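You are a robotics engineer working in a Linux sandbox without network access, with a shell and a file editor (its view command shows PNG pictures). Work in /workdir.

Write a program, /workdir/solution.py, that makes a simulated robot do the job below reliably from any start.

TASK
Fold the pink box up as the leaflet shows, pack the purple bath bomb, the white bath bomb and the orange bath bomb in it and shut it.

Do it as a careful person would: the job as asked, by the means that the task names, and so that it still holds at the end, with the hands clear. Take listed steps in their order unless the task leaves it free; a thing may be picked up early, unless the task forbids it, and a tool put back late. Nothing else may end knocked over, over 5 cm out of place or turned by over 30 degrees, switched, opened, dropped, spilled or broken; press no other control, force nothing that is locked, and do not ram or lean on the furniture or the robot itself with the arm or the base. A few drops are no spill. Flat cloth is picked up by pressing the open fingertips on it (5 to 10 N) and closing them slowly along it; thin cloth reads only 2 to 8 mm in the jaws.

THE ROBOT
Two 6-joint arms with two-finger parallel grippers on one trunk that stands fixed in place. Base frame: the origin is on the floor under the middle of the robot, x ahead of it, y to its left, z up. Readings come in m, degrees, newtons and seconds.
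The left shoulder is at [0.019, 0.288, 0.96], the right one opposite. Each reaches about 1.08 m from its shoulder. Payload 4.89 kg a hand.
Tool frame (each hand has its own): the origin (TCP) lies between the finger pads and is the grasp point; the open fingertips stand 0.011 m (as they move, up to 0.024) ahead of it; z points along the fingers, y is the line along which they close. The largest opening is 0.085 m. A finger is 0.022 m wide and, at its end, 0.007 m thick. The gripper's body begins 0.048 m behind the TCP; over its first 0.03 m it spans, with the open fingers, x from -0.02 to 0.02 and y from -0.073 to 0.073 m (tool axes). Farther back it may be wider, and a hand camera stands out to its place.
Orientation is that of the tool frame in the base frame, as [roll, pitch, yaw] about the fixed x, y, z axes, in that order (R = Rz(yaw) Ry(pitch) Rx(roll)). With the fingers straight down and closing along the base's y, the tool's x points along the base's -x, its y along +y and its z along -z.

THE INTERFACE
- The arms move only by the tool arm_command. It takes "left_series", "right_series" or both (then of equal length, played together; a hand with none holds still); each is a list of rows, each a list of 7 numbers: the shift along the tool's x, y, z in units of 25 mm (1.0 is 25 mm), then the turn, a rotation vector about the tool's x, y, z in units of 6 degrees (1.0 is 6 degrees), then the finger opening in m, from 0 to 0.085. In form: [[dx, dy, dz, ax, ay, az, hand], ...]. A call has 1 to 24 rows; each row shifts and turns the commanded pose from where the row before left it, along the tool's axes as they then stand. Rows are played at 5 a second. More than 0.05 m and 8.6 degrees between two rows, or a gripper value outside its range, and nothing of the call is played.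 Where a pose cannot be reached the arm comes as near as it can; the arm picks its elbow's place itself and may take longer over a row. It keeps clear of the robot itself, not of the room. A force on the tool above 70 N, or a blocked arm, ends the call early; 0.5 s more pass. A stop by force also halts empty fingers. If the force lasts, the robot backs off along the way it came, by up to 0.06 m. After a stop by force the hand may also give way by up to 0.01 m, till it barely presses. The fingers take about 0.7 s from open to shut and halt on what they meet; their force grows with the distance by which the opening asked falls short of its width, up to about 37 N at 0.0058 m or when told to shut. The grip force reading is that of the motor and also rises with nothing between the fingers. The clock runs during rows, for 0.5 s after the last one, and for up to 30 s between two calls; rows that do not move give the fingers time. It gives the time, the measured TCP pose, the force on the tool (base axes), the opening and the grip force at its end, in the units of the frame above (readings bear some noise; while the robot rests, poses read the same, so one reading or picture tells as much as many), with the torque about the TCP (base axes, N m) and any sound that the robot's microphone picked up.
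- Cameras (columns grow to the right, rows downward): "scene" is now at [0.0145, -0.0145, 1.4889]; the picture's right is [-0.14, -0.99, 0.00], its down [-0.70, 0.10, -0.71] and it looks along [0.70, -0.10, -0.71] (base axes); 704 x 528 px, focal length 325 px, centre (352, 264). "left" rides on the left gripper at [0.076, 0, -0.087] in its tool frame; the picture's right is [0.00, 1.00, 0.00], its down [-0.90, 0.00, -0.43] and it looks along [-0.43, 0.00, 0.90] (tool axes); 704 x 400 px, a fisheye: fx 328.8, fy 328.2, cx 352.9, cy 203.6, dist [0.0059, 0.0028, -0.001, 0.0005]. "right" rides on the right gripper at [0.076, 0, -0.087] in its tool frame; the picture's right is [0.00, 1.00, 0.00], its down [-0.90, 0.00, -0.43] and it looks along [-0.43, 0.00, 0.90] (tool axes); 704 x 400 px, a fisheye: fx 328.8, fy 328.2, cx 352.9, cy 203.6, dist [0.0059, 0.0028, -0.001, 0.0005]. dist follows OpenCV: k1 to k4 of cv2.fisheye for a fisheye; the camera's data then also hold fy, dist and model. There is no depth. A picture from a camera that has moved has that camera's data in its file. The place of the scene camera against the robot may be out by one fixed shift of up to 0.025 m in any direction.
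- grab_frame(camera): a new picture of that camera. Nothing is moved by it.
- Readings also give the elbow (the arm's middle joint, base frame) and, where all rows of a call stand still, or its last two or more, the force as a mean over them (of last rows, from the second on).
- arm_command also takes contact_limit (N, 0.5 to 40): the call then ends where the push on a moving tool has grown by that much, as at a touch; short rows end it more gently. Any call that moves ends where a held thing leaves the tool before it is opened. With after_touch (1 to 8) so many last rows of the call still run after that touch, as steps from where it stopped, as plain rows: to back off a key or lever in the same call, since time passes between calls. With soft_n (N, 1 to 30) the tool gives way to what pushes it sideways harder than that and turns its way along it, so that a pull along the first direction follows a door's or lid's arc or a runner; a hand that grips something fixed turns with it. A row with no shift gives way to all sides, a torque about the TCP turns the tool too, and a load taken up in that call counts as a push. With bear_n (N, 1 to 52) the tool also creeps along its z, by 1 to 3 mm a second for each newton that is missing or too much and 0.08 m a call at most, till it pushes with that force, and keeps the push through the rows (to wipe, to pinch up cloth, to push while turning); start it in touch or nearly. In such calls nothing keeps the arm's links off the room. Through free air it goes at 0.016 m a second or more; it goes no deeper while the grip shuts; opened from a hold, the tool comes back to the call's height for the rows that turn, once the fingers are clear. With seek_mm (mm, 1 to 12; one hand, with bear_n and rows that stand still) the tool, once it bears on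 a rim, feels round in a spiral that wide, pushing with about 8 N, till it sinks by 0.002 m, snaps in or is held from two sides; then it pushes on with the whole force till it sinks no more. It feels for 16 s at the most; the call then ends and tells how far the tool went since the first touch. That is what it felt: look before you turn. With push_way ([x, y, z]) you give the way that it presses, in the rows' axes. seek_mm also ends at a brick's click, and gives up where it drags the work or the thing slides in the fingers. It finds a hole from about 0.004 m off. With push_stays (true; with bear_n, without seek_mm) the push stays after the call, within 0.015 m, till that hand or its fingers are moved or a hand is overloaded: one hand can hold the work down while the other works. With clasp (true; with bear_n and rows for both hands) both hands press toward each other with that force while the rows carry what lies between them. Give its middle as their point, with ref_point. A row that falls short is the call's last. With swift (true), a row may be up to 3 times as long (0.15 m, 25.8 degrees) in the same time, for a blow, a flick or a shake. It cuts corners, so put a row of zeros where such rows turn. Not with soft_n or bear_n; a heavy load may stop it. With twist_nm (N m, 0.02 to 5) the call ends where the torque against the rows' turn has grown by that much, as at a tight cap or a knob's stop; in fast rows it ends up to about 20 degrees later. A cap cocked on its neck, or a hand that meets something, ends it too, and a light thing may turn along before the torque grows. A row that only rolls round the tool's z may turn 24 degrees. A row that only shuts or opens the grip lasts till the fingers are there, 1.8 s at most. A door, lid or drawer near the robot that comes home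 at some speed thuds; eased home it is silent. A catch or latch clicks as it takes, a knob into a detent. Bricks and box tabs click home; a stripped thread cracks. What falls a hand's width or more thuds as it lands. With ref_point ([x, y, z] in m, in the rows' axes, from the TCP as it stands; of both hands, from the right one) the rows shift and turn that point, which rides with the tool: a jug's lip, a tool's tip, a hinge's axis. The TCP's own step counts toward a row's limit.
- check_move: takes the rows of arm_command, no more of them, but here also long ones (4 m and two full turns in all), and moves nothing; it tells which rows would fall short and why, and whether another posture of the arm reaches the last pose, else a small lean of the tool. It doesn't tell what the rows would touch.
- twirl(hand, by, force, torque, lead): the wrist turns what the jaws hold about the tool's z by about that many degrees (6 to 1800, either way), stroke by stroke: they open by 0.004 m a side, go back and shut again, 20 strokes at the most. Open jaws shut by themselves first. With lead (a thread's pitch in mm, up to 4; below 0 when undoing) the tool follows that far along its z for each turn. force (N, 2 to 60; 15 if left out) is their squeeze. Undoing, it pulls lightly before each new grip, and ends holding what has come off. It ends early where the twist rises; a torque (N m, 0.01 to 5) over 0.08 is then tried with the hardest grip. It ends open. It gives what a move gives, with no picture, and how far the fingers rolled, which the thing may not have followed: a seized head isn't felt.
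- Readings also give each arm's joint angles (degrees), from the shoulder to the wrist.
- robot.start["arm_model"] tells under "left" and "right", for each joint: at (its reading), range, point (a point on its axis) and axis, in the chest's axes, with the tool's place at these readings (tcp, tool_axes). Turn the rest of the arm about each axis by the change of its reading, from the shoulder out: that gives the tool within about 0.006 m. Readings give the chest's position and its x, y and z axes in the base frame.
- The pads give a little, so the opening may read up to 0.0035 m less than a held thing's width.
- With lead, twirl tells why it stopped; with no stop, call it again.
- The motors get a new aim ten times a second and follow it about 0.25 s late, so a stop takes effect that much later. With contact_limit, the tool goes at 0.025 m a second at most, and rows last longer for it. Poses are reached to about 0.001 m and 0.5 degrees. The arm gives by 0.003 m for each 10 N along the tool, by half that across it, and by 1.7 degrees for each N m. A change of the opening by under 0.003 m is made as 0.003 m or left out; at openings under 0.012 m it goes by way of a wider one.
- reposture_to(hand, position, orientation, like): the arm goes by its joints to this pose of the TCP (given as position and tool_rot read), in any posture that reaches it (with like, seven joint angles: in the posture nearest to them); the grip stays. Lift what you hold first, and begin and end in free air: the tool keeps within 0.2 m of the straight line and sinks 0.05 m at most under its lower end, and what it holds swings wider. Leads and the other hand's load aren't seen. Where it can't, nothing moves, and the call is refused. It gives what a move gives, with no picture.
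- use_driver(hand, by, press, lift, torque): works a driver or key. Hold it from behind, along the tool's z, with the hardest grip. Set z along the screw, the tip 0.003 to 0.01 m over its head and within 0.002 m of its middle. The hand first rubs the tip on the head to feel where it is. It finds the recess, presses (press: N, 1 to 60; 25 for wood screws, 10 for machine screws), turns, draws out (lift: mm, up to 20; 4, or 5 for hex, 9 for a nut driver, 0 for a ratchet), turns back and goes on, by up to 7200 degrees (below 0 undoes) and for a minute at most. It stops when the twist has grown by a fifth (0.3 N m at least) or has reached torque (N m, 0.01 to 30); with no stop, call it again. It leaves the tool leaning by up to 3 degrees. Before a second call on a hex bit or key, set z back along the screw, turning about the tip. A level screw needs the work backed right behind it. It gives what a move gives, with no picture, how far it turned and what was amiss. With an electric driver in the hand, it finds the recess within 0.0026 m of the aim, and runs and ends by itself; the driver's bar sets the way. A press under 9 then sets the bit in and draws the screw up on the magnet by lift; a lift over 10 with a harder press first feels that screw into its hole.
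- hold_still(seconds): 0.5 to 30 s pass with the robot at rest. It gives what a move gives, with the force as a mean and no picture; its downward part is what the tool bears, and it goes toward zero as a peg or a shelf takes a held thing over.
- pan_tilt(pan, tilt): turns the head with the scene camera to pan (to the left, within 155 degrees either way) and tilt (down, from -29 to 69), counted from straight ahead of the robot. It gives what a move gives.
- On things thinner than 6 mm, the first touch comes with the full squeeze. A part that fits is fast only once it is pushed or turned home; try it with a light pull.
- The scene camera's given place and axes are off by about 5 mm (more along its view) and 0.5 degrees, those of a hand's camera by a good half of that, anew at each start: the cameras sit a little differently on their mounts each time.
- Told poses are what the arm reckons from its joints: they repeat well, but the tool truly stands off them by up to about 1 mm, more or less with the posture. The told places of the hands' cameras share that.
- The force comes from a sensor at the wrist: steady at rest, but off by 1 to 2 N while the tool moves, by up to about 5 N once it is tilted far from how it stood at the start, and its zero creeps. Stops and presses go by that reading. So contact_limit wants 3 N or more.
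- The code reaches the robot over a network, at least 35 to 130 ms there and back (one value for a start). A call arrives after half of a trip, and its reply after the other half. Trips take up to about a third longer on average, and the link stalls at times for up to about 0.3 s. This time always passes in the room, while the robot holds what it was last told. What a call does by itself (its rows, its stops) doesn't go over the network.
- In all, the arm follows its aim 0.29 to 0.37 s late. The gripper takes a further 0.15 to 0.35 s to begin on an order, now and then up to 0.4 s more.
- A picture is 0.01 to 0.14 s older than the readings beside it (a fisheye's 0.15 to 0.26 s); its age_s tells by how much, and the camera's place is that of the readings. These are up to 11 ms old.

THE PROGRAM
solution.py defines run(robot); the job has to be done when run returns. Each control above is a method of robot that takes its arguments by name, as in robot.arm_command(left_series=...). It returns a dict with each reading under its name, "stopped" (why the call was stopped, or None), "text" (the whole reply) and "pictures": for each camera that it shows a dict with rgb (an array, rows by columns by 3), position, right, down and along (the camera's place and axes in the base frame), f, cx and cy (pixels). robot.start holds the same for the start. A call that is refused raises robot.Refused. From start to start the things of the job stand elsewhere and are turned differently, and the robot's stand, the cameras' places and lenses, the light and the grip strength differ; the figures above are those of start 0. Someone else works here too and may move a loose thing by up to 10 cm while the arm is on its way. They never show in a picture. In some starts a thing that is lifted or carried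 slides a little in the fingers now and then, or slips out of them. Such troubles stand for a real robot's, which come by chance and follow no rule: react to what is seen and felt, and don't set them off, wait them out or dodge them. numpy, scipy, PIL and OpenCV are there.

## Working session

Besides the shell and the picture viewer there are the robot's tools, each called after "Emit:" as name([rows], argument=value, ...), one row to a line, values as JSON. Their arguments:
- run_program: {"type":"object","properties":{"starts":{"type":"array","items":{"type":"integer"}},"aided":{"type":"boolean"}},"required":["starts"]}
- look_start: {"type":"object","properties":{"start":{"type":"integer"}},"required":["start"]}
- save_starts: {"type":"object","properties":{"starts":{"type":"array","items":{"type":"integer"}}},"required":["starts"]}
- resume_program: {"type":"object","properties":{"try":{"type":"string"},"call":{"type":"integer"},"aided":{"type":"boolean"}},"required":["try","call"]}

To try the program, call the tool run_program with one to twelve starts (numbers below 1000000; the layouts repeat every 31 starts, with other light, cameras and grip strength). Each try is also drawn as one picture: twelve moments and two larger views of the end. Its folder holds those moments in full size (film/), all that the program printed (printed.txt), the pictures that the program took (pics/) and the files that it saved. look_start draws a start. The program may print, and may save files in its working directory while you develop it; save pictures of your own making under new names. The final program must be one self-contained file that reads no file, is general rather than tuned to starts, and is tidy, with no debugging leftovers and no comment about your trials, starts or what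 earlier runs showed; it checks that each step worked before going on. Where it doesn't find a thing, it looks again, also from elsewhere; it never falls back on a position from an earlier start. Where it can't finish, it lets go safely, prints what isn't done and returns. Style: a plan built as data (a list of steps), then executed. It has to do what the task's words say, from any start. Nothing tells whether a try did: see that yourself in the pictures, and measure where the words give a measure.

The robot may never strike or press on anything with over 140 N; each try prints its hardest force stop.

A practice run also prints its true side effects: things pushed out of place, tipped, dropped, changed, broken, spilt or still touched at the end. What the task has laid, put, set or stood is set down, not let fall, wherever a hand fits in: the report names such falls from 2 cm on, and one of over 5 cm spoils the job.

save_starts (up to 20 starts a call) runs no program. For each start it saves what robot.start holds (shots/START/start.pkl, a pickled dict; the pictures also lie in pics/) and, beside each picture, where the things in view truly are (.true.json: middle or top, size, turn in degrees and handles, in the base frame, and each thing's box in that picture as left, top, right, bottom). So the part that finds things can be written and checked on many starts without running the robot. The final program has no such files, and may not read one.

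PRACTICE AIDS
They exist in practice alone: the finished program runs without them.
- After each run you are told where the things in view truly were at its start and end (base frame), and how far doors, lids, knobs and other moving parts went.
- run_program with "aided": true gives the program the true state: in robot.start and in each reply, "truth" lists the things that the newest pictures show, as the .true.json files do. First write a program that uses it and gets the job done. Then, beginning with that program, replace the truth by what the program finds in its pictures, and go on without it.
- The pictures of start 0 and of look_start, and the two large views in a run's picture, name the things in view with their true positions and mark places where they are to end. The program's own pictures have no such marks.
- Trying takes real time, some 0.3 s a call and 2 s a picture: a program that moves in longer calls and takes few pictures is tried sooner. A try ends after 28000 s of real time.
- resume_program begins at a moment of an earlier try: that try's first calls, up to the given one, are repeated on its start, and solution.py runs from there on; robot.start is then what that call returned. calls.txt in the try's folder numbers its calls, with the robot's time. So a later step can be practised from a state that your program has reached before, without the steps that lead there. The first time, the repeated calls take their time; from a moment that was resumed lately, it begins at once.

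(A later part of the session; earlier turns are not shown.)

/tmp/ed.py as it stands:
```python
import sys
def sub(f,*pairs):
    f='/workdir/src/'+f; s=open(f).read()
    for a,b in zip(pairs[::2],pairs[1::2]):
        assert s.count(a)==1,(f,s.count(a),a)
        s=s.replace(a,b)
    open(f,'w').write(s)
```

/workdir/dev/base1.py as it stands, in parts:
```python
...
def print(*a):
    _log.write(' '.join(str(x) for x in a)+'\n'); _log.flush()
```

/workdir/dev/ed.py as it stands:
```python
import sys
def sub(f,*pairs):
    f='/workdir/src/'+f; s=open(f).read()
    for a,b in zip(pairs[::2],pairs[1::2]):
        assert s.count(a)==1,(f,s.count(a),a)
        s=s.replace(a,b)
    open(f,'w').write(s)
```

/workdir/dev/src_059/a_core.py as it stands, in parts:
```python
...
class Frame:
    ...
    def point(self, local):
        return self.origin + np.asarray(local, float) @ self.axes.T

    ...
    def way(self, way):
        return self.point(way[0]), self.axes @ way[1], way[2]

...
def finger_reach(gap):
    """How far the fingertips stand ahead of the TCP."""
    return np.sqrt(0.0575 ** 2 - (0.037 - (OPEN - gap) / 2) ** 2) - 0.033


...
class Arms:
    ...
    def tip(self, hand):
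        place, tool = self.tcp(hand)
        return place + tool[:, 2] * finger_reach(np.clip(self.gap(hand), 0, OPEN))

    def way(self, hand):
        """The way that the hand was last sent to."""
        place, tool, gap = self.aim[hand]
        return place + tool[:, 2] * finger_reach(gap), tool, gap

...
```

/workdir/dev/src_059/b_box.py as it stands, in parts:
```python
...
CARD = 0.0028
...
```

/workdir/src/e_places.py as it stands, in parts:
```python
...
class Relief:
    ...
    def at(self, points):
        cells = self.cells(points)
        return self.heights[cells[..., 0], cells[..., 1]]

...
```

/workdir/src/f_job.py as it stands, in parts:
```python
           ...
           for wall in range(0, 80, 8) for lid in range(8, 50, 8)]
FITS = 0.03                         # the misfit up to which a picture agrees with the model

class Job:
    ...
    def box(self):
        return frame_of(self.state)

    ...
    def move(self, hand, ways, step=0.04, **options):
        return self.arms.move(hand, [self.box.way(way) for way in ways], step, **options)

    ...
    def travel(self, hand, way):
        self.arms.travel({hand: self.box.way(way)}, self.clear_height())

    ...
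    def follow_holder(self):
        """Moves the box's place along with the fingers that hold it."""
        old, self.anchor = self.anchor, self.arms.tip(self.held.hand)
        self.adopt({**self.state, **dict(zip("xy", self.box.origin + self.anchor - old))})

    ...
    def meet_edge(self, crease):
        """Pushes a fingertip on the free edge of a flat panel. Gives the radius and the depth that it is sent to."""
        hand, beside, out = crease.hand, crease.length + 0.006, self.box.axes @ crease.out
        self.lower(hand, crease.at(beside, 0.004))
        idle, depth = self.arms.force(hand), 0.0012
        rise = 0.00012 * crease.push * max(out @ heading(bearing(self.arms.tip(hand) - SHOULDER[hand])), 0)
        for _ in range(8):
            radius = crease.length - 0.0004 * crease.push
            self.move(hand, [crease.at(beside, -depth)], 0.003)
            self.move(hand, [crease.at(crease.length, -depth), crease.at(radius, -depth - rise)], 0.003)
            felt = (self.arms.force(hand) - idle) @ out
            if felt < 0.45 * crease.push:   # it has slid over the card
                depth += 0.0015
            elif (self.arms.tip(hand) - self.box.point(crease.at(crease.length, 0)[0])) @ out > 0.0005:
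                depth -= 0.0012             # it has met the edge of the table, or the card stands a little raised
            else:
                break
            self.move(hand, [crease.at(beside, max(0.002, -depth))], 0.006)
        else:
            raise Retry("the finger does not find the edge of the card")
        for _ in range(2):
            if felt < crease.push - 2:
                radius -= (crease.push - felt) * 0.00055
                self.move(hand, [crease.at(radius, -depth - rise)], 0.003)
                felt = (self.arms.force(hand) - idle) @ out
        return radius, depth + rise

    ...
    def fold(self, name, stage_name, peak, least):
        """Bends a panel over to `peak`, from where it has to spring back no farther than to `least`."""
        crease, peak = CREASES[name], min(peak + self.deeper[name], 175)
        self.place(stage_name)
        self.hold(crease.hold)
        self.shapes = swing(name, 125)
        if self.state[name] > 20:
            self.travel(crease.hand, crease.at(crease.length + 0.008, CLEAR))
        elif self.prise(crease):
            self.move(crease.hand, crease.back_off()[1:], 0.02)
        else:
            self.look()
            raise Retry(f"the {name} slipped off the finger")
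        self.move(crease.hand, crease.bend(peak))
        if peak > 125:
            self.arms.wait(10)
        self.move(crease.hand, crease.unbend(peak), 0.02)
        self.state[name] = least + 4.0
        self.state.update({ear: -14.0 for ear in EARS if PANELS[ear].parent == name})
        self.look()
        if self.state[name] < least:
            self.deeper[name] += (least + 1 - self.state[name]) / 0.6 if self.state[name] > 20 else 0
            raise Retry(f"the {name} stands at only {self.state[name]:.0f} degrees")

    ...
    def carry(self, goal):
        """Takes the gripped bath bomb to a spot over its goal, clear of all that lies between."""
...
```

View /workdir/runs/063_start34/film.png

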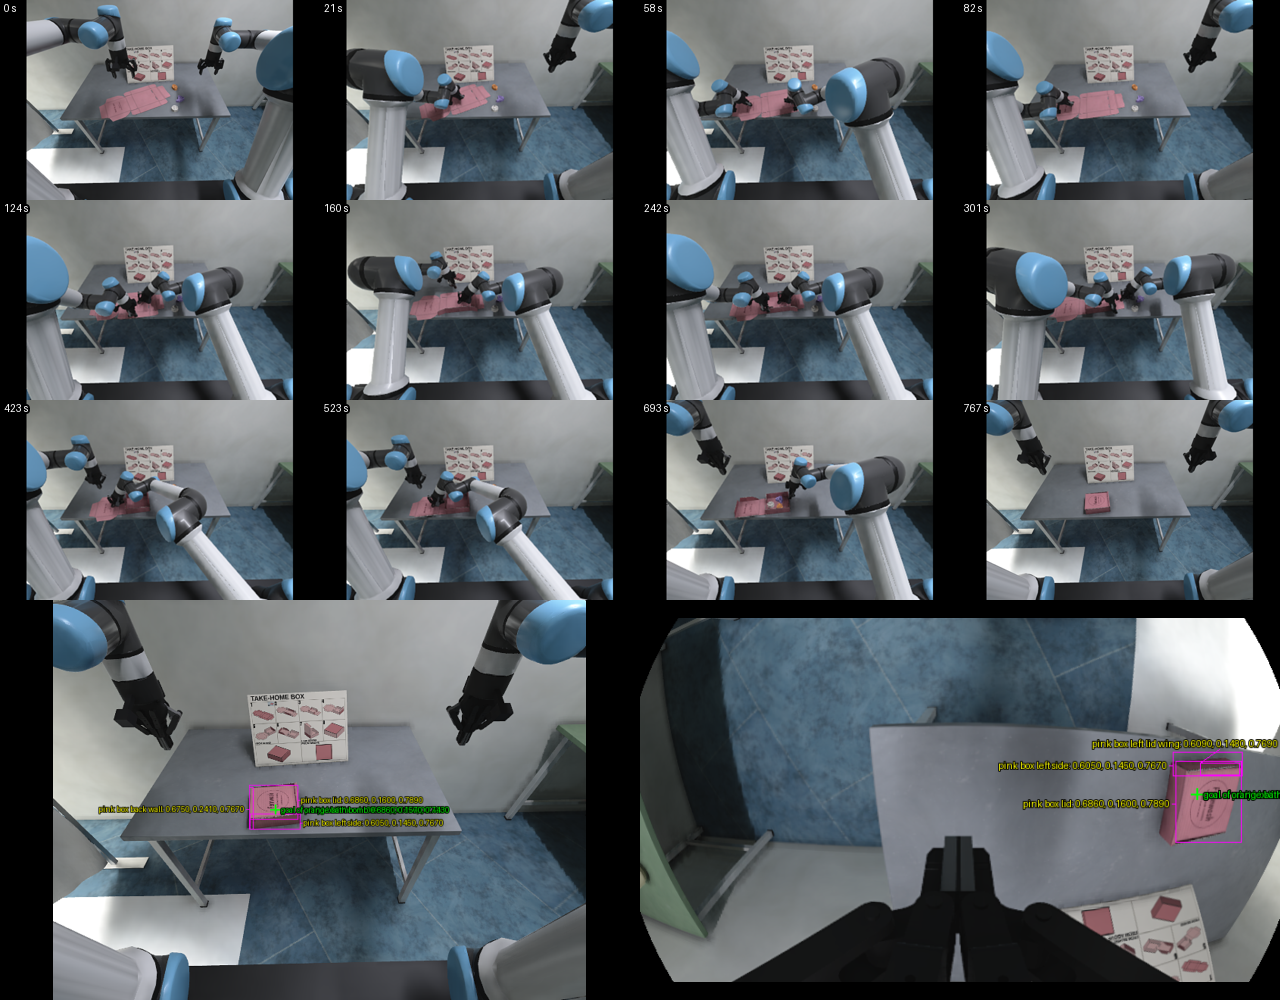

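```bash
cd /workdir && ./lg 063_start34 153 250 | cut -c1-170
```

```text
#### /workdir/runs/063_start34
== 9 crease the near wing (call 153, real 564s)
  154 388s travel<park r[-204.9 -492.9 364.9] F[0.2 -0.1 -0.5] g0
  155 389s release<hold l[-3.3 19.2 12.9] F[-0.5 0.3 -0.9] g0 box[-2.8 1.2]0.2
  156 392s travel<park l[-101.2 217.8 366.2] F[0.0 0.1 -0.2] g0 box[-2.8 1.1]0.2
  157 397s travel<press r[0.3 189.2 74.2] F[-0.7 0.3 0.3] g0 box[-2.7 1.2]0.2
  158 400s press<hold r[0.1 189.6 11.5] F[-1.7 0.3 0.6] g0 box[-2.7 1.2]0.2
  159 402s press<hold r[0.3 190.0 4.0] F[-7.5 -4.9 26.9] g0 box[-2.4 1.3]0.3
  160 403s press<hold r[0.3 190.0 3.8] F[-3.6 -0.3 36.3] g0 box[-2.4 1.3]0.3
  161 406s view<look l[11.0 221.5 181.2] F[0.2 0.3 -0.4] g0 box[-2.4 1.3]0.3
 * see left ok mis0.000 @(0.690,0.158,0.7399,8.5) err[1.2 -0.6 -0.1]-0.08 ns:90 fs:89 nbe:88 nfe:89 fbe:89/91 ffe:89 FW:90 wt:82 iw:97 cpu0.4
  163 410s travel<travel l[-132.8 224.0 34.3] F[0.2 0.3 -0.7] g0
  164 412s lower<meet_edge l[-131.9 224.0 7.0] F[-0.2 0.2 -0.6] g0
  165 413s meet_edge<prise l[-131.4 224.1 1.7] F[0.1 0.5 -0.8] g0
  166 415s meet_edge<prise l[-125.5 224.4 1.3] F[-13.4 2.7 3.6] g0
  167 418s prise<fold l[-94.9 224.0 32.2] F[-0.7 0.6 -0.8] g0 nw:6
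  168 419s prise<fold l[-109.0 224.2 45.5] F[-0.2 0.6 -0.9] g0
  169 423s view<look l[10.9 219.7 180.9] F[-0.2 0.6 -1.4] g0 box[-3.1 0.3]-0.6
 * see left ok mis0.000 @(0.691,0.157,0.7399,7.9) err[0.9 -0.2 -0.1]0.04 ns:90 fs:89 nw:20/6 nbe:88 nfe:89 fbe:89/91 ffe:89 FW:91 wt:82 iw:97 cpu0.6
!! Retry the near wing slipped off the finger
== 9 crease the near wing (call 170, real 643s)
  171 427s travel<travel l[-132.5 224.3 35.2] F[0.1 -0.2 0.0] g0
  172 429s lower<meet_edge l[-132.8 224.6 6.3] F[-0.5 0.2 0.2] g0
  173 430s meet_edge<prise l[-132.3 225.2 1.0] F[-0.2 -0.4 -0.2] g0
  174 432s meet_edge<prise l[-129.4 225.5 0.1] F[-23.6 5.8 2.2] g0 nw:4
  175 433s meet_edge<prise l[-132.4 224.8 4.5] F[-0.5 0.1 -1.3] g0 nw:8
  176 434s meet_edge<prise l[-131.9 225.4 2.2] F[0.5 0.3 -0.9] g0
  177 435s meet_edge<prise l[-129.2 224.8 1.3] F[-21.5 1.5 2.9] g0 nw:6
  178 436s meet_edge<prise l[-132.1 225.0 4.0] F[-0.6 0.4 -1.2] g0 nw:9
  179 437s meet_edge<prise l[-132.7 224.6 3.7] F[-0.2 0.1 -0.6] g0
  180 439s meet_edge<prise l[-128.8 224.9 3.3] F[-18.6 3.1 2.9] g0
  181 440s meet_edge<prise l[-132.0 225.3 4.7] F[0.2 0.3 -0.8] g0
  182 441s meet_edge<prise l[-132.0 225.3 4.8] F[0.3 0.2 -0.7] g0
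  183 442s meet_edge<prise l[-128.2 225.0 4.5] F[-18.2 4.0 3.2] g0
  184 443s meet_edge<prise l[-132.4 224.3 6.2] F[-0.1 0.6 -0.6] g0
  185 444s meet_edge<prise l[-132.3 224.3 6.3] F[0.0 0.8 -0.9] g0
  186 446s meet_edge<prise l[-123.1 224.9 5.6] F[-6.2 3.4 -0.4] g0
  187 446s meet_edge<prise l[-132.8 224.9 4.6] F[-0.3 0.0 -0.3] g0
  188 447s meet_edge<prise l[-132.6 224.9 4.7] F[-0.0 -0.1 -0.2] g0
  189 449s meet_edge<prise l[-128.4 225.1 4.2] F[-18.6 3.4 2.9] g0 nw:8
  190 450s meet_edge<prise l[-131.4 224.4 5.8] F[0.2 0.1 -0.6] g0
  191 451s meet_edge<prise l[-131.4 224.4 5.9] F[0.4 0.2 -0.7] g0
  192 452s meet_edge<prise l[-123.2 224.9 5.9] F[-6.1 3.6 -0.9] g0
  193 453s meet_edge<prise l[-132.6 225.0 4.6] F[0.4 0.7 -0.7] g0
  194 454s meet_edge<prise l[-132.5 225.0 4.7] F[0.3 0.7 -0.7] g0
  195 456s meet_edge<prise l[-128.1 225.0 4.2] F[-19.3 3.7 2.4] g0
  196 457s meet_edge<prise l[-131.6 224.4 6.1] F[0.2 0.6 -0.5] g0
!! Retry the finger does not find the edge of the card
== 9 crease the near wing (call 196, real 716s)
  197 458s travel<travel l[-132.2 224.2 33.8] F[-0.5 0.3 -0.2] g0
  198 460s lower<meet_edge l[-132.1 225.1 6.2] F[-0.9 0.3 -0.1] g0
  199 461s meet_edge<prise l[-131.6 225.7 1.4] F[-0.1 0.4 0.5] g0
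  200 463s meet_edge<prise l[-128.9 225.6 0.4] F[-23.1 3.0 3.9] g0 box[-2.0 -0.7]-1.1 nw:7
  201 464s meet_edge<prise l[-132.2 225.3 4.5] F[-0.0 0.5 -0.6] g0 box[-2.0 -0.7]-1.1 nw:9
  202 465s meet_edge<prise l[-131.7 224.9 2.9] F[-0.2 -0.1 -0.6] g0 box[-2.0 -0.7]-1.1
  203 466s meet_edge<prise l[-128.5 225.5 2.3] F[-22.0 3.9 3.3] g0 box[-2.0 -0.7]-1.1
  204 467s meet_edge<prise l[-131.9 224.8 4.7] F[-0.3 0.1 -0.7] g0 box[-2.0 -0.7]-1.1
  205 468s meet_edge<prise l[-131.9 225.6 3.9] F[-0.2 0.6 -0.9] g0 box[-2.0 -0.7]-1.1
  206 470s meet_edge<prise l[-127.7 225.0 3.7] F[-18.9 0.1 2.5] g0 box[-2.0 -0.7]-1.1 nw:8
  207 471s meet_edge<prise l[-132.1 225.2 4.7] F[0.1 0.6 -0.6] g0 box[-2.0 -0.7]-1.1
  208 472s meet_edge<prise l[-132.1 225.2 4.8] F[-0.1 0.6 -0.6] g0 box[-2.0 -0.7]-1.1
  209 473s meet_edge<prise l[-122.9 225.3 4.8] F[-5.5 1.7 -0.2] g0 box[-2.0 -0.7]-1.1
  210 474s meet_edge<prise l[-132.4 224.9 4.6] F[0.1 0.9 -1.1] g0 box[-2.0 -0.7]-1.1
  211 475s meet_edge<prise l[-131.8 225.5 3.8] F[-0.5 0.4 -0.8] g0 box[-2.0 -0.7]-1.1
  212 477s meet_edge<prise l[-128.1 225.3 3.4] F[-18.9 3.7 2.8] g0 box[-2.0 -0.7]-1.1
  213 479s meet_edge<prise l[-132.5 225.0 5.1] F[0.1 0.9 -0.4] g0 box[-2.1 -0.6]-1.1
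  214 480s meet_edge<prise l[-132.4 224.9 5.2] F[0.3 0.9 -0.4] g0 box[-2.1 -0.6]-1.1
  215 481s meet_edge<prise l[-123.0 224.5 5.8] F[-4.5 0.4 -0.6] g0 box[-2.1 -0.6]-1.1
  216 482s meet_edge<prise l[-132.4 224.6 5.6] F[0.3 0.4 -0.9] g0 box[-2.1 -0.6]-1.1
  217 483s meet_edge<prise l[-132.9 224.2 4.0] F[-0.0 0.5 -0.1] g0 box[-2.1 -0.6]-1.1
  218 485s meet_edge<prise l[-127.8 224.4 3.8] F[-18.4 3.2 2.8] g0 box[-2.1 -0.6]-1.1
  219 486s meet_edge<prise l[-132.2 225.2 5.3] F[0.0 0.3 -0.5] g0 box[-2.1 -0.6]-1.1
  220 487s meet_edge<prise l[-132.6 225.0 4.8] F[0.0 0.3 -0.7] g0 box[-2.1 -0.6]-1.1
  221 488s meet_edge<prise l[-123.3 224.8 5.5] F[-3.8 1.5 -1.0] g0 box[-2.3 -0.6]-1.1
  222 489s meet_edge<prise l[-132.7 224.8 5.1] F[0.7 0.3 -0.3] g0 box[-2.3 -0.6]-1.1
!! Retry the finger does not find the edge of the card
== 9 crease the near wing (call 222, real 791s)
  223 491s travel<travel l[-132.6 224.4 34.5] F[-0.4 0.5 0.1] g0 box[-2.3 -0.6]-1.1
  224 493s lower<meet_edge l[-131.9 225.1 6.5] F[-0.2 0.9 -0.7] g0 box[-2.3 -0.6]-1.1
  225 494s meet_edge<prise l[-132.2 225.2 1.6] F[-0.2 0.7 0.0] g0 box[-2.3 -0.6]-1.1
  226 496s meet_edge<prise l[-128.8 225.1 1.1] F[-21.1 1.7 2.7] g0 box[-2.3 -0.6]-1.1
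  227 497s meet_edge<prise l[-132.0 225.3 4.8] F[0.0 0.3 -1.1] g0 box[-2.3 -0.6]-1.1 nw:9
  228 498s meet_edge<prise l[-131.6 224.9 2.7] F[-0.1 0.6 -0.7] g0 box[-2.3 -0.6]-1.1
  229 499s meet_edge<prise l[-128.4 225.1 1.9] F[-21.3 4.5 3.6] g0 box[-2.3 -0.6]-1.1 nw:7
  230 500s meet_edge<prise l[-131.8 224.9 4.7] F[-0.5 0.5 -0.2] g0 box[-2.3 -0.6]-1.1 nw:9
  231 501s meet_edge<prise l[-132.2 224.8 4.2] F[-0.7 0.6 -0.1] g0 box[-2.3 -0.6]-1.1
  232 502s meet_edge<prise l[-127.6 224.5 3.4] F[-18.6 0.9 2.0] g0 box[-2.5 -0.6]-1.1 nw:8
  233 504s meet_edge<prise l[-132.2 225.1 5.2] F[0.6 0.8 -1.0] g0 box[-2.5 -0.6]-1.1 nw:9
  234 504s meet_edge<prise l[-132.1 225.0 5.3] F[0.6 0.8 -1.0] g0 box[-2.5 -0.6]-1.1
  235 506s meet_edge<prise l[-122.6 225.2 5.3] F[-7.2 1.8 -0.5] g0 box[-2.8 -0.6]-1.2 nw:7
  236 507s meet_edge<prise l[-122.5 225.0 4.8] F[-13.7 2.5 0.2] g0 box[-2.8 -0.6]-1.2 nw:6
  237 510s prise<fold l[-96.5 224.5 38.2] F[-11.9 1.9 14.7] g0 box[-2.8 -0.6]-1.2 nw:66
  238 511s prise<fold l[-108.8 224.5 45.7] F[0.1 0.3 -0.6] g0 box[-2.8 -0.6]-1.2 nw:30
  239 512s fold<action l[-133.7 224.9 36.2] F[0.1 0.3 -1.2] g0 box[-4.6 0.4]-1.2
  240 516s fold<action l[-83.5 224.4 35.3] F[-4.2 0.4 -1.8] g0 box[-4.6 0.4]-1.2 nw:99
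  241 519s fold<action l[-138.6 224.0 92.3] F[0.2 0.7 -1.1] g0 box[-4.6 0.4]-1.2 nw:49
  242 523s view<look l[10.9 220.2 180.7] F[0.1 0.6 -0.6] g0 box[-4.6 0.4]-1.2
 * see left ok mis0.000 @(0.690,0.156,0.7399,6.8) err[1.7 0.1 -0.1]0.15 ns:89 fs:89 nw:45/49 nbe:88 nfe:89 fbe:89/91 ffe:89 FW:92 wt:82 iw:97 cpu0.6
== 10 fold up the far wing (call 243, real 869s)
  244 527s travel<travel l[132.3 224.5 33.9] F[-0.5 0.7 -0.1] g0
  245 529s lower<meet_edge l[132.0 224.4 6.8] F[0.4 0.2 -0.5] g0
  246 530s meet_edge<prise l[132.5 224.0 2.8] F[0.2 0.9 2.1] g0
  247 532s meet_edge<prise l[124.0 224.6 2.6] F[8.8 1.5 2.1] g0
  248 533s meet_edge<prise l[122.1 225.1 2.9] F[11.5 1.8 1.5] g0 box[-2.5 -0.1]0.0
  249 534s meet_edge<prise l[121.0 225.5 2.9] F[13.0 1.4 1.2] g0 box[-2.8 -0.0]0.2
  250 537s prise<fold l[101.5 226.0 34.5] F[19.6 1.8 14.6] g0 box[-3.6 0.2]0.8 fw:49
```

```bash
cd /workdir && ./lg 063_start60 250 284 | cut -c1-190; ./lg 063_start58 85 106 | cut -c1-190
```

```text
#### /workdir/runs/063_start60
  250 598s press<hold r[-0.6 -94.1 56.5] F[0.6 -0.5 0.9] g0 box[-0.1 -2.2]-0.4
  251 600s press<hold r[-0.3 -93.1 52.6] F[-6.8 -2.8 26.5] g0 box[-0.1 -2.2]-0.4 FW:90
  252 600s press<hold r[-0.5 -93.6 52.5] F[-2.7 -0.6 29.7] g0 box[-0.1 -2.2]-0.4
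  253 603s view<look l[10.0 159.6 181.6] F[-0.6 -0.4 -0.5] g0 box[0.2 -2.2]-0.3
 * see left ok mis0.000 @(0.710,0.119,0.7392,3.0) err[0.5 1.7 -0.8]0.44 ns:89 fs:89 nw:45 fw:91/92 flap:100 nbe:89/88 nfe:89 fbe:85 ffe:89 FW:91 wt:82/81 iw:97/98 cpu0.5
  255 608s travel<travel l[-0.3 318.6 31.2] F[-0.5 -0.1 -0.6] g0
  256 610s lower<meet_edge l[0.1 319.3 4.7] F[-0.8 -0.5 -0.5] g0
  257 611s meet_edge<prise l[0.4 319.4 0.2] F[-1.1 -0.1 3.0] g0
  258 612s meet_edge<prise l[0.5 310.9 0.1] F[-0.9 5.1 3.3] g0
  259 613s meet_edge<prise l[0.4 310.8 0.2] F[0.1 9.9 3.1] g0
  260 615s prise<prise_open l[0.3 273.1 102.8] F[-2.3 10.5 6.7] g0 box[-0.6 -2.4]-0.4 flap:103 lid:39
  261 616s prise<prise_open l[-0.1 297.5 86.5] F[-0.7 -0.3 -0.6] g0 box[-0.3 -2.5]-0.5 flap:99 lid:8
  262 620s view<look l[10.7 159.0 181.6] F[-0.6 0.3 -0.6] g0 box[-0.6 -2.3]-0.5
 * see left ok mis0.000 @(0.710,0.119,0.7392,3.0) err[0.3 1.9 -0.8]0.49 ns:89 fs:89 nw:45 fw:91/92 flap:100 nbe:89/88 nfe:89 fbe:85 ffe:89 FW:91 wt:82/81 iw:97/98 lid:8 cpu0.5
== 17 shut the lid (call 263, real 1094s)
  264 624s travel<travel l[-47.2 326.0 40.5] F[-1.8 -0.3 -0.4] g0
  265 626s tuck_lid<shut l[-47.7 290.3 7.5] F[-1.4 0.9 -1.0] g0 lid:15
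  266 632s tuck_lid<shut l[-57.7 65.1 165.8] F[-2.0 -0.5 -0.4] g20 lid:36
  267 637s tuck_lid<shut l[-63.4 35.2 157.6] F[-4.4 -3.3 -0.8] g40 nw:102 nbe:89 lid:29
  268 640s tuck_lid<shut l[-59.4 -26.1 100.4] F[-2.8 -2.5 0.2] g40 nw:102 lid:59
  269 646s tuck_lid<shut l[-47.9 -28.3 92.0] F[-0.3 -0.1 0.8] g0 ns:89 nw:87 lid:71
  270 647s release<shut r[-3.4 -93.2 66.0] F[1.1 0.0 -0.5] g0 FW:90
  271 649s shut<action r[-3.8 -212.8 96.8] F[1.0 0.5 -0.9] g0 BW:90
  272 652s shut<action l[-47.7 -37.1 48.2] F[-2.3 1.0 13.1] g0 fw:91 lid:92
  273 663s wait<shut l[-47.5 -37.3 48.0] F[-1.6 0.4 11.9] g0 r[-4.0 -212.8 96.9] F[1.2 0.7 -0.8] g0 box[0.5 -2.2]-0.5 flap:102
  274 665s shut<action l[-47.9 -36.8 62.6] F[-0.7 -0.2 -1.2] g0 box[0.5 -2.2]-0.4 flap:100
  275 668s travel<park r[-175.3 -468.3 370.1] F[0.1 0.8 -0.7] g0 box[0.5 -2.2]-0.4 flap:99
  276 672s view<look l[10.3 -50.3 179.8] F[-0.6 -0.3 -1.5] g0 box[0.4 -2.2]-0.4
 * see left ok mis0.000 @(0.710,0.116,0.7392,2.9) err[-0.6 -0.4 -0.8]0.29 ns:91/90 fs:90 nw:88 fw:91 flap:100/99 nbe:89 nfe:89 fbe:85 ffe:89 FW:91/90 wt:82/81 iw:97/98 BW:89 lid:86/92 cpu0.9
!! Retry the lid does not stay shut
== 17 shut the lid (call 277, real 1220s)
  278 676s travel<travel l[-47.2 -34.1 80.0] F[-1.0 -0.3 -0.6] g0
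  279 679s shut<action l[-47.6 -37.8 48.5] F[-1.6 1.1 6.0] g0
  280 689s wait<shut l[-47.5 -37.9 48.4] F[-1.4 0.8 6.1] g0 r[-174.0 -465.9 370.0] F[0.3 -0.1 0.4] g0 flap:100
  281 691s shut<action l[-47.6 -36.9 65.3] F[-0.8 -0.4 -1.2] g0
  282 695s view<look l[10.6 -50.8 181.8] F[-0.7 0.0 -1.2] g0 flap:99
 * see left ok mis0.000 @(0.710,0.116,0.7392,2.9) err[-1.1 -0.3 -0.8]0.34 ns:91/90 fs:90 nw:88 fw:91 flap:100/99 nbe:89 nfe:89 fbe:85 ffe:89 FW:91/90 wt:82/81 iw:97/98 BW:90 lid:90/92 cpu0.8
  284 698s travel<park l[-137.9 250.9 370.1] F[-0.3 -0.3 -1.2] g0 fbe:90
== end real 1261s {'ns': 89.5, 'nw': 87.9, 'nbe': 89.9, 'fbe': 89.9, 'BW': 90.4, 'lid': 92.1}
#### /workdir/runs/063_start58
  85 203s lower<fold_ear l[146.0 117.6 13.0] F[0.4 0.2 0.5] g12
  86 207s fold_ear<action l[93.8 124.9 18.6] F[1.9 2.0 0.3] g60 fs:92 fbe:42
  87 212s fold_ear<action l[69.2 63.6 22.8] F[2.7 2.8 0.4] g35 fs:93 fbe:137
  88 218s fold_ear<action l[74.0 63.5 23.9] F[3.2 2.0 3.8] g23 fs:94 fbe:151
  89 221s fold_ear<action l[71.3 118.2 89.9] F[1.2 0.8 0.5] g34 fs:87 fbe:88
  90 225s view<look l[10.4 90.9 181.3] F[0.5 0.7 -0.1] g0
 * see left ok mis0.001 @(0.733,0.119,0.7394,0.1) err[-0.5 -0.1 -0.6]0.16 ns:88 fs:87 nbe:-19 nfe:-14/-19 fbe:87 ffe:-14 cpu0.5
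== 4 fold in the near back ear (call 91, real 303s)
  92 229s travel<travel l[-146.5 118.3 40.0] F[0.6 -0.4 0.4] g12
  93 231s lower<fold_ear l[-145.3 117.9 12.9] F[1.0 0.8 0.6] g12
  94 235s fold_ear<action l[-93.3 125.1 19.4] F[0.8 1.6 0.6] g60 nbe:42
  95 239s fold_ear<action l[-68.7 63.1 21.8] F[0.9 0.9 0.3] g35 ns:86 nbe:136
  96 245s fold_ear<action l[-73.3 62.4 22.1] F[1.2 0.2 0.9] g18 ns:90 nbe:153
  97 249s fold_ear<action l[-72.0 118.5 89.4] F[0.5 0.4 0.1] g34 ns:88 nbe:89
  98 252s view<look l[10.5 90.7 181.5] F[-0.1 0.9 0.1] g0
 * see left ok mis0.000 @(0.733,0.118,0.7394,0.0) err[-0.4 -0.4 -0.6]0.06 ns:88 fs:87 nbe:3/89 nfe:-14/-19 fbe:87 ffe:-14 cpu0.5
!! Retry the near back ear stands at only 3 degrees
== 4 fold in the near back ear (call 99, real 341s)
  100 257s travel<travel l[-145.7 117.8 39.7] F[1.4 0.3 0.3] g12
  101 258s lower<fold_ear l[-145.2 118.5 13.2] F[0.4 0.9 0.4] g12
  102 262s fold_ear<action l[-93.2 124.7 19.0] F[0.6 0.5 0.3] g60
  103 267s fold_ear<action l[-69.0 62.9 22.1] F[1.1 0.4 0.3] g34 ns:86 nbe:136
  104 273s fold_ear<action l[-73.1 62.7 22.1] F[1.8 0.8 0.1] g20 ns:88 nbe:151
  105 276s fold_ear<action l[-72.6 117.5 89.8] F[0.8 0.4 0.1] g35 nbe:90
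  106 280s view<look l[10.0 89.9 181.9] F[0.1 0.3 0.3] g0
 * see left ok mis0.000 @(0.734,0.118,0.7394,0.1) err[-0.7 -0.2 -0.6]0.06 ns:88 fs:87 nbe:90 nfe:-14/-19 fbe:87 ffe:-14 cpu0.5
```

```bash
cd /workdir && for f in runs/05[4-9]*/log.txt runs/06[23]*/log.txt; do grep -B1 '^!!' $f | grep -v '^--' | paste - - | sed "s#^#$(basename $(dirname $f)) #" ; done | python3 -c "
import sys,re
for l in sys.stdin:
    run=l.split()[0]; msg=l.split('!!')[-1].strip()
    m=re.findall(r'\b(?:nw|fw|flap|lid|nbe|nfe|ns|fs):-?\d+/-?\d+',l)
    m=[x for x in m if abs(int(x.split(':')[1].split('/')[0])-int(x.split('/')[1]))>5]
    w=re.findall(r'\b(?:nw|fw|flap):-?\d+(?:/-?\d+)?',l) if 'slipped' in msg else ''
    print(run,msg[:60],m,w)
"
```

```text
054_start17 Retry the far back ear stands at only 67 degrees ['nfe:-14/-20'] 
054_start8 Trouble the box does not slide along [] 
057_start4 Trouble provoked [] 
057_start4 Trouble the fingers found nothing to press on [] 
057_start4 Trouble the fingers found nothing to press on [] 
057_start4 Trouble the fingers found nothing to press on [] 
057_start4 Trouble the fingers found nothing to press on [] 
058_start4 Trouble provoked [] 
059_start38 Trouble the pictures of the blank do not agree [] 
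059_start38 Trouble the pictures of the blank do not agree [] 
059_start38 Trouble the pictures of the blank do not agree [] 
059_start38 Trouble the pictures of the blank do not agree [] 
059_start38 Trouble the pictures of the blank do not agree [] 
059_start42 Trouble stopped in row 12 (right hand): the force on the too [] 
059_start45 Retry the near wing slipped off the finger ['nw:17/6'] ['nw:17/6']
059_start45 Retry the far wing slipped off the finger [] ['nw:47/48', 'fw:9/7']
059_start47 Retry the near wing slipped off the finger ['nw:13/6'] ['nw:13/6']
059_start50 Trouble the pictures of the blank do not agree [] 
059_start50 Trouble the pictures of the blank do not agree [] 
059_start50 Trouble the pictures of the blank do not agree [] 
059_start50 Trouble the pictures of the blank do not agree [] 
059_start50 Trouble the pictures of the blank do not agree [] 
059_start52 Retry the near wing slipped off the finger ['nw:14/6'] ['nw:14/6']
059_start52 Retry the far wing slipped off the finger [] ['nw:46/48', 'fw:8/6']
062_start58 Trouble the box does not stay in its place [] 
062_start58 Trouble the box does not stay in its place [] 
062_start58 Trouble the box does not stay in its place [] 
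062_start58 Trouble the box does not stay in its place [] 
062_start58 Trouble the box does not stay in its place [] 
062_start59 Retry the far wing slipped off the finger [] ['nw:44/47', 'fw:9/6']
062_start59 Trouble the box does not stay in its place [] 
062_start59 Trouble the box does not stay in its place [] 
062_start59 Trouble the fingers missed the white bath bomb [] 
062_start59 Trouble the box does not stay in its place [] 
062_start59 Trouble the box does not stay in its place [] 
062_start60 Trouble the box does not look as it should [] 
062_start61 Retry the near wing slipped off the finger ['nw:16/7'] ['nw:16/7']
062_start61 Retry the finger does not find the edge of the card [] 
062_start61 Retry the finger does not find the edge of the card [] 
062_start61 Retry the finger does not find the edge of the card [] 
062_start61 Retry the finger does not find the edge of the card [] 
063_start34 Retry the near wing slipped off the finger ['nw:20/6'] ['nw:20/6']
063_start34 Retry the finger does not find the edge of the card [] 
063_start34 Retry the finger does not find the edge of the card [] 
063_start36 Trouble the box has moved [] 
063_start36 Retry the near wing slipped off the finger [] ['nw:10/5']
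063_start36 Retry the far wing slipped off the finger [] ['nw:47/49', 'fw:9/6']
063_start58 Retry the near back ear stands at only 3 degrees ['nbe:3/89'] 
063_start59 Retry the far wing slipped off the finger [] ['nw:44/47', 'fw:11/8']
063_start60 Retry the lid does not stay shut ['lid:86/92'] 
063_start61 Retry the near wing slipped off the finger ['nw:20/6'] ['nw:20/6']
063_start61 Retry the far wing slipped off the finger [] ['nw:47/49', 'fw:8/6']
```

```bash
cd /workdir && python3 - <<'E'
exec(open('/workdir/dev/ed.py').read())
sub('f_job.py',
'''            if felt < 0.45 * crease.push:   # it has slid over the card
                depth += 0.0015
            elif (self.arms.tip(hand) - self.box.point(crease.at(crease.length, 0)[0])) @ out > 0.0005:
                depth -= 0.0012             # it has met the edge of the table, or the card stands a little raised
            else:
                break
            self.move(hand, [crease.at(beside, max(0.002, -depth))], 0.006)
''',
'''            short = self.arms.tip(hand) - self.box.point(crease.at(crease.length, 0)[0])
            if felt < 0.45 * crease.push:                     # it has slid over the card
                depth += 0.0015
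            elif short @ out > 0.0005 and short[2] < 0.001:   # it may have met the edge of the table
                depth -= 0.0012
            else:
                break
            self.move(hand, [crease.at(beside, max(0.002, -depth))], 0.006)
            self.follow_holder()
''',
'''        if self.state[name] > 20:
            self.travel(crease.hand''',
'''        if self.state[name] > RAISED:
            self.travel(crease.hand''',
'''        if self.state[name] < least:
            self.deeper[name] += (least + 1 - self.state[name]) / 0.6 if self.state[name] > 20 else 0
''',
'''        if self.state[name] < least:
            self.deeper[name] += (least + 1 - self.state[name]) / 0.6 if self.state[name] > RAISED else 0
''',
'''FITS = 0.03 ''','''RAISED = 27                         # from above, a panel up to this angle looks much like a flat one
FITS = 0.03 ''')
E
./build resume=063_start34:170 stop=11
```

```text
1916 lines 248421 bytes
```

Emit:
resume_program(try="063_start34", call=170, aided=true)

```text
start 34: the program ran to its end; ended at 498 s after 35 calls; force stops 0; side effects: kueh box lid is still touched; picture: runs/064_start34/film.png
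truly, at the start (base frame, m): pink box middle [0.759, 0.107, 0.741], turned 25.0 degrees; purple bath bomb middle [0.726, -0.166, 0.75], turned 56.0 degrees; pink box inside top [0.759, 0.109, 0.743], turned 25.0 degrees; white bath bomb middle [0.632, -0.119, 0.751], turned 132.0 degrees; orange bath bomb middle [0.874, -0.141, 0.75], turned 18.0 degrees; pink box left back ear middle [0.615, 0.164, 0.741], turned to 0.0 degrees (shut 90.0, open 0.0); pink box left lid wing middle [0.578, 0.269, 0.741], turned to 0.0 degrees (shut 90.0, open 0.0); pink box back wall middle [0.712, 0.209, 0.741], turned to -0.0 degrees (shut 90.0, open 0.0); pink box left side middle [0.662, 0.062, 0.741], turned to -0.0 degrees (shut 90.0, open 0.0); pink box lid middle [0.667, 0.306, 0.741], turned to 0.0 degrees (shut 90.0, open 0.0); pink box left front ear middle [0.71, -0.04, 0.741], turned to -0.0 degrees (shut 90.0, open 0.0); pink box inner wall middle [0.831, -0.047, 0.741], turned to -0.0 degrees (shut 90.0, open 0.0); pink box lid flap middle [0.624, 0.399, 0.741], turned to 0.0 degrees (shut 90.0, open 0.0); pink box wall top middle [0.819, -0.021, 0.741], turned to -0.0 degrees (shut 90.0, open 0.0); pink box right back ear middle [0.81, 0.254, 0.741], turned to 0.0 degrees (shut 90.0, open 0.0); pink box right lid wing middle [0.754, 0.35, 0.741], turned to 0.0 degrees (shut 90.0, open 0.0)
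truly, at the end (base frame, m): pink box middle [0.687, 0.157, 0.742], turned 8.0 degrees; pink box inside top [0.686, 0.158, 0.743], turned 8.0 degrees; white bath bomb middle [0.632, -0.119, 0.751], turned 132.0 degrees; pink box lid middle [0.657, 0.374, 0.741], turned to 0.2 degrees (shut 90.0, open 0.0); pink box back wall middle [0.672, 0.268, 0.741], turned to -0.2 degrees (shut 90.0, open 0.0); pink box right lid wing middle [0.732, 0.388, 0.761], turned to 92.1 degrees (shut 90.0, open 0.0); pink box left lid wing middle [0.567, 0.365, 0.756], turned to 48.4 degrees (shut 90.0, open 0.0); pink box right back ear middle [0.728, 0.246, 0.767], turned to 90.7 degrees (shut 90.0, open 0.0); pink box left back ear middle [0.623, 0.233, 0.767], turned to 88.1 degrees (shut 90.0, open 0.0); pink box lid flap middle [0.643, 0.475, 0.742], turned to 0.3 degrees (shut 90.0, open 0.0); pink box right side middle [0.768, 0.168, 0.767], turned to 89.6 degrees (shut 90.0, open 0.0); pink box left side middle [0.606, 0.146, 0.767], turned to 89.9 degrees (shut 90.0, open 0.0); pink box inner wall middle [0.697, 0.078, 0.768], turned to 96.7 degrees (shut 90.0, open 0.0); pink box wall top middle [0.698, 0.074, 0.793], turned to 82.4 degrees (shut 90.0, open 0.0); pink box front wall middle [0.698, 0.071, 0.767], turned to 89.5 degrees (shut 90.0, open 0.0); pink box left front ear middle [0.646, 0.067, 0.767], turned to 89.6 degrees (shut 90.0, open 0.0)
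truly, parts that move: pink box left back ear turns from 90 (shut) to 0 (open) degrees: 0 at the start, -37.6 to 152.5 on the way, 88.1 at the end; pink box left lid wing turns from 90 (shut) to 0 (open) degrees: 0 at the start, -0.2 to 97.9 on the way, 48.4 at the end; pink box back wall turns from 90 (shut) to 0 (open) degrees: -0 at the start, -0.2 to 0.4 on the way, -0.2 at the end; pink box left side turns from 90 (shut) to 0 (open) degrees: -0 at the start, -0 to 149 on the way, 89.9 at the end; pink box lid turns from 90 (shut) to 0 (open) degrees: 0 at the start, -0.4 to 0.2 on the way, 0.2 at the end; pink box left front ear turns from 90 (shut) to 0 (open) degrees: -0 at the start, -37.7 to 154.9 on the way, 89.6 at the end; pink box inner wall turns from 90 (shut) to 0 (open) degrees: -0 at the start, -0 to 134.5 on the way, 96.7 at the end; pink box lid flap turns from 90 (shut) to 0 (open) degrees: 0 at the start, 0 to 0.4 on the way, 0.3 at the end
```

```bash
cd /workdir && ./lg 064_start34 170 250 | cut -c1-150
```

```text
#### /workdir/runs/064_start34
== 9 crease the near wing (call 170, real 592s)
  171 427s travel<travel l[-132.6 225.1 35.2] F[-0.2 -0.2 -0.2] g0 ns:90 fs:90 nw:6 nbe:88 fbe:91 wt:83 iw:96
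  172 429s lower<meet_edge l[-132.4 223.8 6.9] F[-0.4 0.2 0.0] g0
  173 430s meet_edge<prise l[-133.0 223.4 1.8] F[-0.5 0.1 -0.5] g0
  174 432s meet_edge<prise l[-129.0 224.7 1.2] F[-21.7 2.7 3.3] g0 nw:4
  175 433s meet_edge<prise l[-132.0 223.9 4.8] F[0.1 0.8 -0.3] g0 nw:8
  176 434s meet_edge<prise l[-132.4 223.9 3.0] F[0.2 0.3 -0.4] g0 box[-3.0 0.5]-0.7
  177 436s meet_edge<prise l[-129.7 224.1 1.5] F[-23.9 3.4 3.3] g0 box[-3.2 0.3]-0.9 nw:6
  178 437s meet_edge<prise l[-132.6 223.9 5.0] F[0.2 0.2 -1.1] g0 box[-3.2 0.3]-0.9 nw:9
  179 437s meet_edge<prise l[-132.7 223.8 4.4] F[-0.0 0.4 -0.5] g0 box[-3.7 0.5]-0.9
  180 439s meet_edge<prise l[-129.5 223.9 3.2] F[-23.7 2.0 3.8] g0 box[-3.8 0.3]-1.1 nw:8
  181 440s meet_edge<prise l[-132.3 223.8 5.3] F[0.2 0.1 -1.1] g0 box[-3.8 0.3]-1.1 nw:9
  182 441s meet_edge<prise l[-132.5 223.9 5.4] F[0.2 0.2 -1.0] g0 box[-3.9 0.3]-1.1
  183 442s meet_edge<prise l[-124.6 223.6 5.0] F[-10.2 0.6 0.8] g0 box[-3.9 0.3]-1.1 nw:8
  184 443s meet_edge<prise l[-124.5 223.6 5.0] F[-13.8 1.3 1.8] g0 box[-3.9 0.3]-1.1
  185 447s prise<fold l[-97.2 223.4 38.7] F[-9.8 -2.4 11.7] g0 box[-3.9 0.3]-1.1 nw:69
  186 448s prise<fold l[-110.0 223.9 46.2] F[-0.3 0.3 -0.8] g0 box[-3.9 0.3]-1.1 nw:32
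  187 449s fold<action l[-134.6 223.7 36.8] F[0.3 0.4 -1.1] g0 box[-4.0 0.3]-1.1
  188 452s fold<action l[-83.7 223.5 36.6] F[-3.9 0.5 -1.5] g0 box[-4.3 0.4]-1.2 nw:98
  189 455s fold<action l[-140.2 223.6 93.3] F[-0.0 0.5 -1.0] g0 box[-4.3 0.4]-1.2 nw:48
  190 458s view<look l[9.2 218.9 182.1] F[-0.3 0.6 -0.9] g0 box[-4.5 0.4]-1.2
 * see left ok mis0.000 @(0.691,0.157,0.7399,6.9) err[1.7 0.2 -0.1]0.18 ns:89 fs:89 nw:45/48 nbe:88 nfe:89 fbe:89/91 ffe:89 FW:92 wt:82 iw:97 cpu0.7
== 10 fold up the far wing (call 191, real 663s)
  192 463s travel<travel l[131.3 224.6 33.6] F[-0.6 0.8 -0.2] g0
  193 464s lower<meet_edge l[131.7 224.4 6.5] F[-0.5 0.4 -0.5] g0
  194 466s meet_edge<prise l[132.4 224.1 2.9] F[0.8 0.8 2.1] g0
  195 467s meet_edge<prise l[123.7 224.8 2.6] F[7.8 1.6 4.7] g0
  196 468s meet_edge<prise l[121.8 225.4 2.9] F[11.0 1.4 3.8] g0 box[-2.8 -0.1]0.2
  197 469s meet_edge<prise l[120.6 225.6 2.7] F[12.6 0.9 3.9] g0 box[-2.7 0.0]0.4
  198 473s prise<fold l[101.4 226.4 33.8] F[19.7 2.2 14.1] g0 box[-4.4 0.2]0.8 fw:47
  199 474s prise<fold l[109.0 224.3 44.3] F[-0.7 0.8 -0.6] g0 box[-4.3 0.3]0.8 fw:20
  200 476s fold<action l[134.0 224.4 35.1] F[-0.0 0.6 -0.4] g0 box[1.3 -0.3]0.8
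  201 481s fold<action l[54.2 225.1 17.3] F[0.4 -0.6 4.5] g0 box[1.4 -0.1]0.9 fw:153
  202 491s wait<fold l[54.2 225.3 16.8] F[0.6 -0.3 3.3] g0 r[1.6 189.1 3.4] F[-5.2 -3.8 36.5] g0 box[1.7 0.2]0.9 fw:154
  203 494s fold<action l[114.8 224.8 91.6] F[-0.2 0.7 -0.5] g0 box[1.7 0.2]0.9 fw:92
  204 498s view<look l[11.2 220.6 179.9] F[-0.4 0.6 -0.7] g0 box[1.7 0.2]0.9
 * see left ok mis0.000 @(0.687,0.157,0.7399,7.8) err[0.8 -0.1 -0.1]0.01 ns:89 fs:89 nw:45/48 fw:90/92 nbe:88 nfe:89 fbe:89/91 ffe:89 FW:92 wt:82 iw:9
== 11 fold up the flap (call 205, real 725s)
== end real 725s {'ns': 89.9, 'fs': 89.6, 'nw': 48.4, 'fw': 92.1, 'flap': 0.3, 'nbe': 88.1, 'fbe': 90.7, 'wt': 82.4, 'iw': 96.7, 'BW': -0.2, 'lid': 0.
```

```bash
cd /workdir && grep '^==' runs/063_start31/log.txt | tail -8; ./lg 063_start31 185 215 | cut -c1-150; ls dev
```

```text
== 11 fold up the flap (call 166, real 720s)
== 12 pack the purple bath bomb (call 179, real 809s)
== 13 pack the white bath bomb (call 195, real 879s)
== 14 pack the orange bath bomb (call 209, real 940s)
== 15 make sure that all three lie in the box (call 223, real 1005s)
== 16 prise up the lid (call 225, real 1012s)
== 17 shut the lid (call 239, real 1078s)
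== end real 1227s {}
#### /workdir/runs/063_start31
  185 473s pick<pack r[-17.6 -285.8 6.3] F[-0.0 0.6 0.4] g63
  186 475s pick<pack r[-17.6 -285.7 4.5] F[0.1 0.6 0.7] g53
 * carry to [45.0 -9.0 2.8] az0
  187 478s carry<bring r[13.6 -148.2 42.0] F[0.6 0.4 -0.4] g53
  188 480s carry<bring r[46.0 -8.2 72.3] F[0.2 -0.9 -0.1] g53
 * see right ok mis0.000 @(0.717,0.015,0.7403,-4.0) err[0.0 -0.0 0.3]-0.21 ns:89 fs:89 nw:45 fw:91/92 flap:102 nbe:87 nfe:89 fbe:86 ffe:89 FW:90 wt:82
 * carry to [45.0 -9.0 2.8] az0
  190 482s carry<bring r[46.2 -9.1 71.0] F[0.5 0.5 -0.5] g53
  191 485s touch_down<set_down l[-179.9 333.5 366.7] F[0.5 0.2 0.0] g0 r[46.0 -8.8 7.2] F[0.5 -0.1 1.0] g53  TOUCH2r
  192 487s set_down<pack r[46.0 -8.7 9.2] F[0.2 -0.4 0.5] g62
  193 488s set_down<pack r[45.8 -8.7 39.4] F[0.8 0.3 -1.0] g62
  194 491s view<look r[10.4 19.7 181.4] F[0.4 0.1 -0.2] g0
 * see right ok mis0.000 @(0.717,0.016,0.7403,-3.9) err[-0.1 0.4 0.3]-0.14 ns:89 fs:89 nw:46 fw:91/92 flap:100 nbe:88 nfe:89 fbe:87 ffe:89 FW:89 wt:82
 * bombs p[42 -15]e[4 1] w[124 -375]e[-3 -2] o[158 -242]e[-3 1]
== 13 pack the white bath bomb (call 195, real 879s)
  196 495s view<find r[147.3 -371.9 113.2] F[0.1 0.7 0.1] g0
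 * bombs p[42 -15]e[4 1] w[126 -372]e[-1 0] o[161 -245]e[0 -3]
 * pick white az0 lean0 w48
  198 496s travel<pick r[126.1 -372.1 36.6] F[0.2 0.6 0.6] g59
  199 498s pick<pack r[126.2 -372.5 5.8] F[0.3 0.5 0.5] g59
  200 500s pick<pack r[126.2 -372.5 3.8] F[0.7 0.3 0.3] g49
 * carry to [0.0 51.0 2.8] az90
  201 504s carry<bring r[59.1 -150.2 41.3] F[0.4 0.0 -1.1] g49
  202 507s carry<bring r[-2.5 50.4 70.4] F[0.9 0.2 -0.8] g49
 * see right ok mis0.000 @(0.716,0.016,0.7403,-4.0) err[-0.7 0.7 0.3]-0.19 ns:90 fs:90 nw:46 fw:91 flap:100 nbe:88 nfe:89 fbe:87 ffe:89 FW:89 wt:82 iw
 * carry to [0.0 51.0 2.8] az90
  204 509s carry<bring r[-1.9 49.9 66.7] F[0.8 0.4 -0.4] g49
  205 512s touch_down<set_down l[-179.7 332.6 366.9] F[-0.1 -0.0 -0.2] g0 r[-1.9 50.0 6.7] F[0.6 0.3 1.9] g49  TOUCH2r
  206 514s set_down<pack r[-1.9 50.1 8.6] F[0.7 0.1 0.7] g58
  207 515s set_down<pack r[-2.0 49.9 38.4] F[0.2 0.4 -0.5] g58
  208 519s view<look r[10.6 20.3 181.2] F[0.2 0.0 0.2] g0
 * see right ok mis0.000 @(0.716,0.016,0.7403,-3.9) err[-0.2 0.1 0.3]-0.15 ns:89 fs:89 nw:46 fw:91/92 flap:100 nbe:88 nfe:89 fbe:87 ffe:89 FW:89 wt:82
 * bombs p[42 -15]e[4 1] w[-2 50]e[-1 -1] o[158 -242]e[-3 0]
 * bombs p[42 -15]e[4 1] w[-2 50]e[-1 -1] o[158 -242]e[-3 0]
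== 14 pack the orange bath bomb (call 209, real 940s)
  210 523s view<find r[181.5 -235.2 114.2] F[0.7 0.7 0.0] g0
 * bombs p[42 -15]e[4 1] w[-2 50]e[-1 -1] o[159 -242]e[-2 -0]
 * pick orange az100 lean0 w43
  212 526s travel<pick r[159.6 -242.4 35.9] F[0.4 -0.2 0.5] g54
  213 528s pick<pack r[159.7 -242.0 6.1] F[-0.4 0.1 -0.2] g54
  214 530s pick<pack r[159.3 -242.0 4.0] F[0.4 0.8 0.1] g43
 * carry to [-42.0 -15.0 2.8] az0
  215 534s carry<bring r[77.7 -149.9 42.3] F[0.8 0.8 -0.6] g43
base0.py
base1.py
cam.py
ed.py
layouts.pkl
lib.py
loose.py
maps.py
mont.py
ob.py
os.py
os2.py
ov.py
pk.py
reg.py
run_a.py
src_054
src_059
steps1.py
steps2.py
steps3.py
wb.py
ws.py
ws2.py
ws3.py
x1.py
x_leave.py
x_sprung.py
```

```bash
cd /workdir && cat > dev/x_drop.py <<'E'

_DROPS = {"purple": (0.03, -0.088), "white": (0.0, -0.12), "orange": (0.0, -0.005)}
_bring = Job.bring
def _dropping(self, goal):
    colour = self.carrying[0]
    if colour in _DROPS:
        spot = _DROPS.pop(colour)
        self.carry(goal._replace(middle=self.box.point((*spot, CARD))))
        tip, tool, gap = self.arms.way("right")
        place = self.arms.aim["right"][0]
        self.arms.move("right", [(place + tool[:, 2] * finger_reach(0.07), tool, 0.07)] * 4)
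        self.arms.move("right", [(tip, tool, gap)] * 4)
    return _bring(self, goal)
Job.bring = _dropping
E
./build resume=063_start31:179 extra=dev/x_drop.py
```

```text
1930 lines 244195 bytes
```

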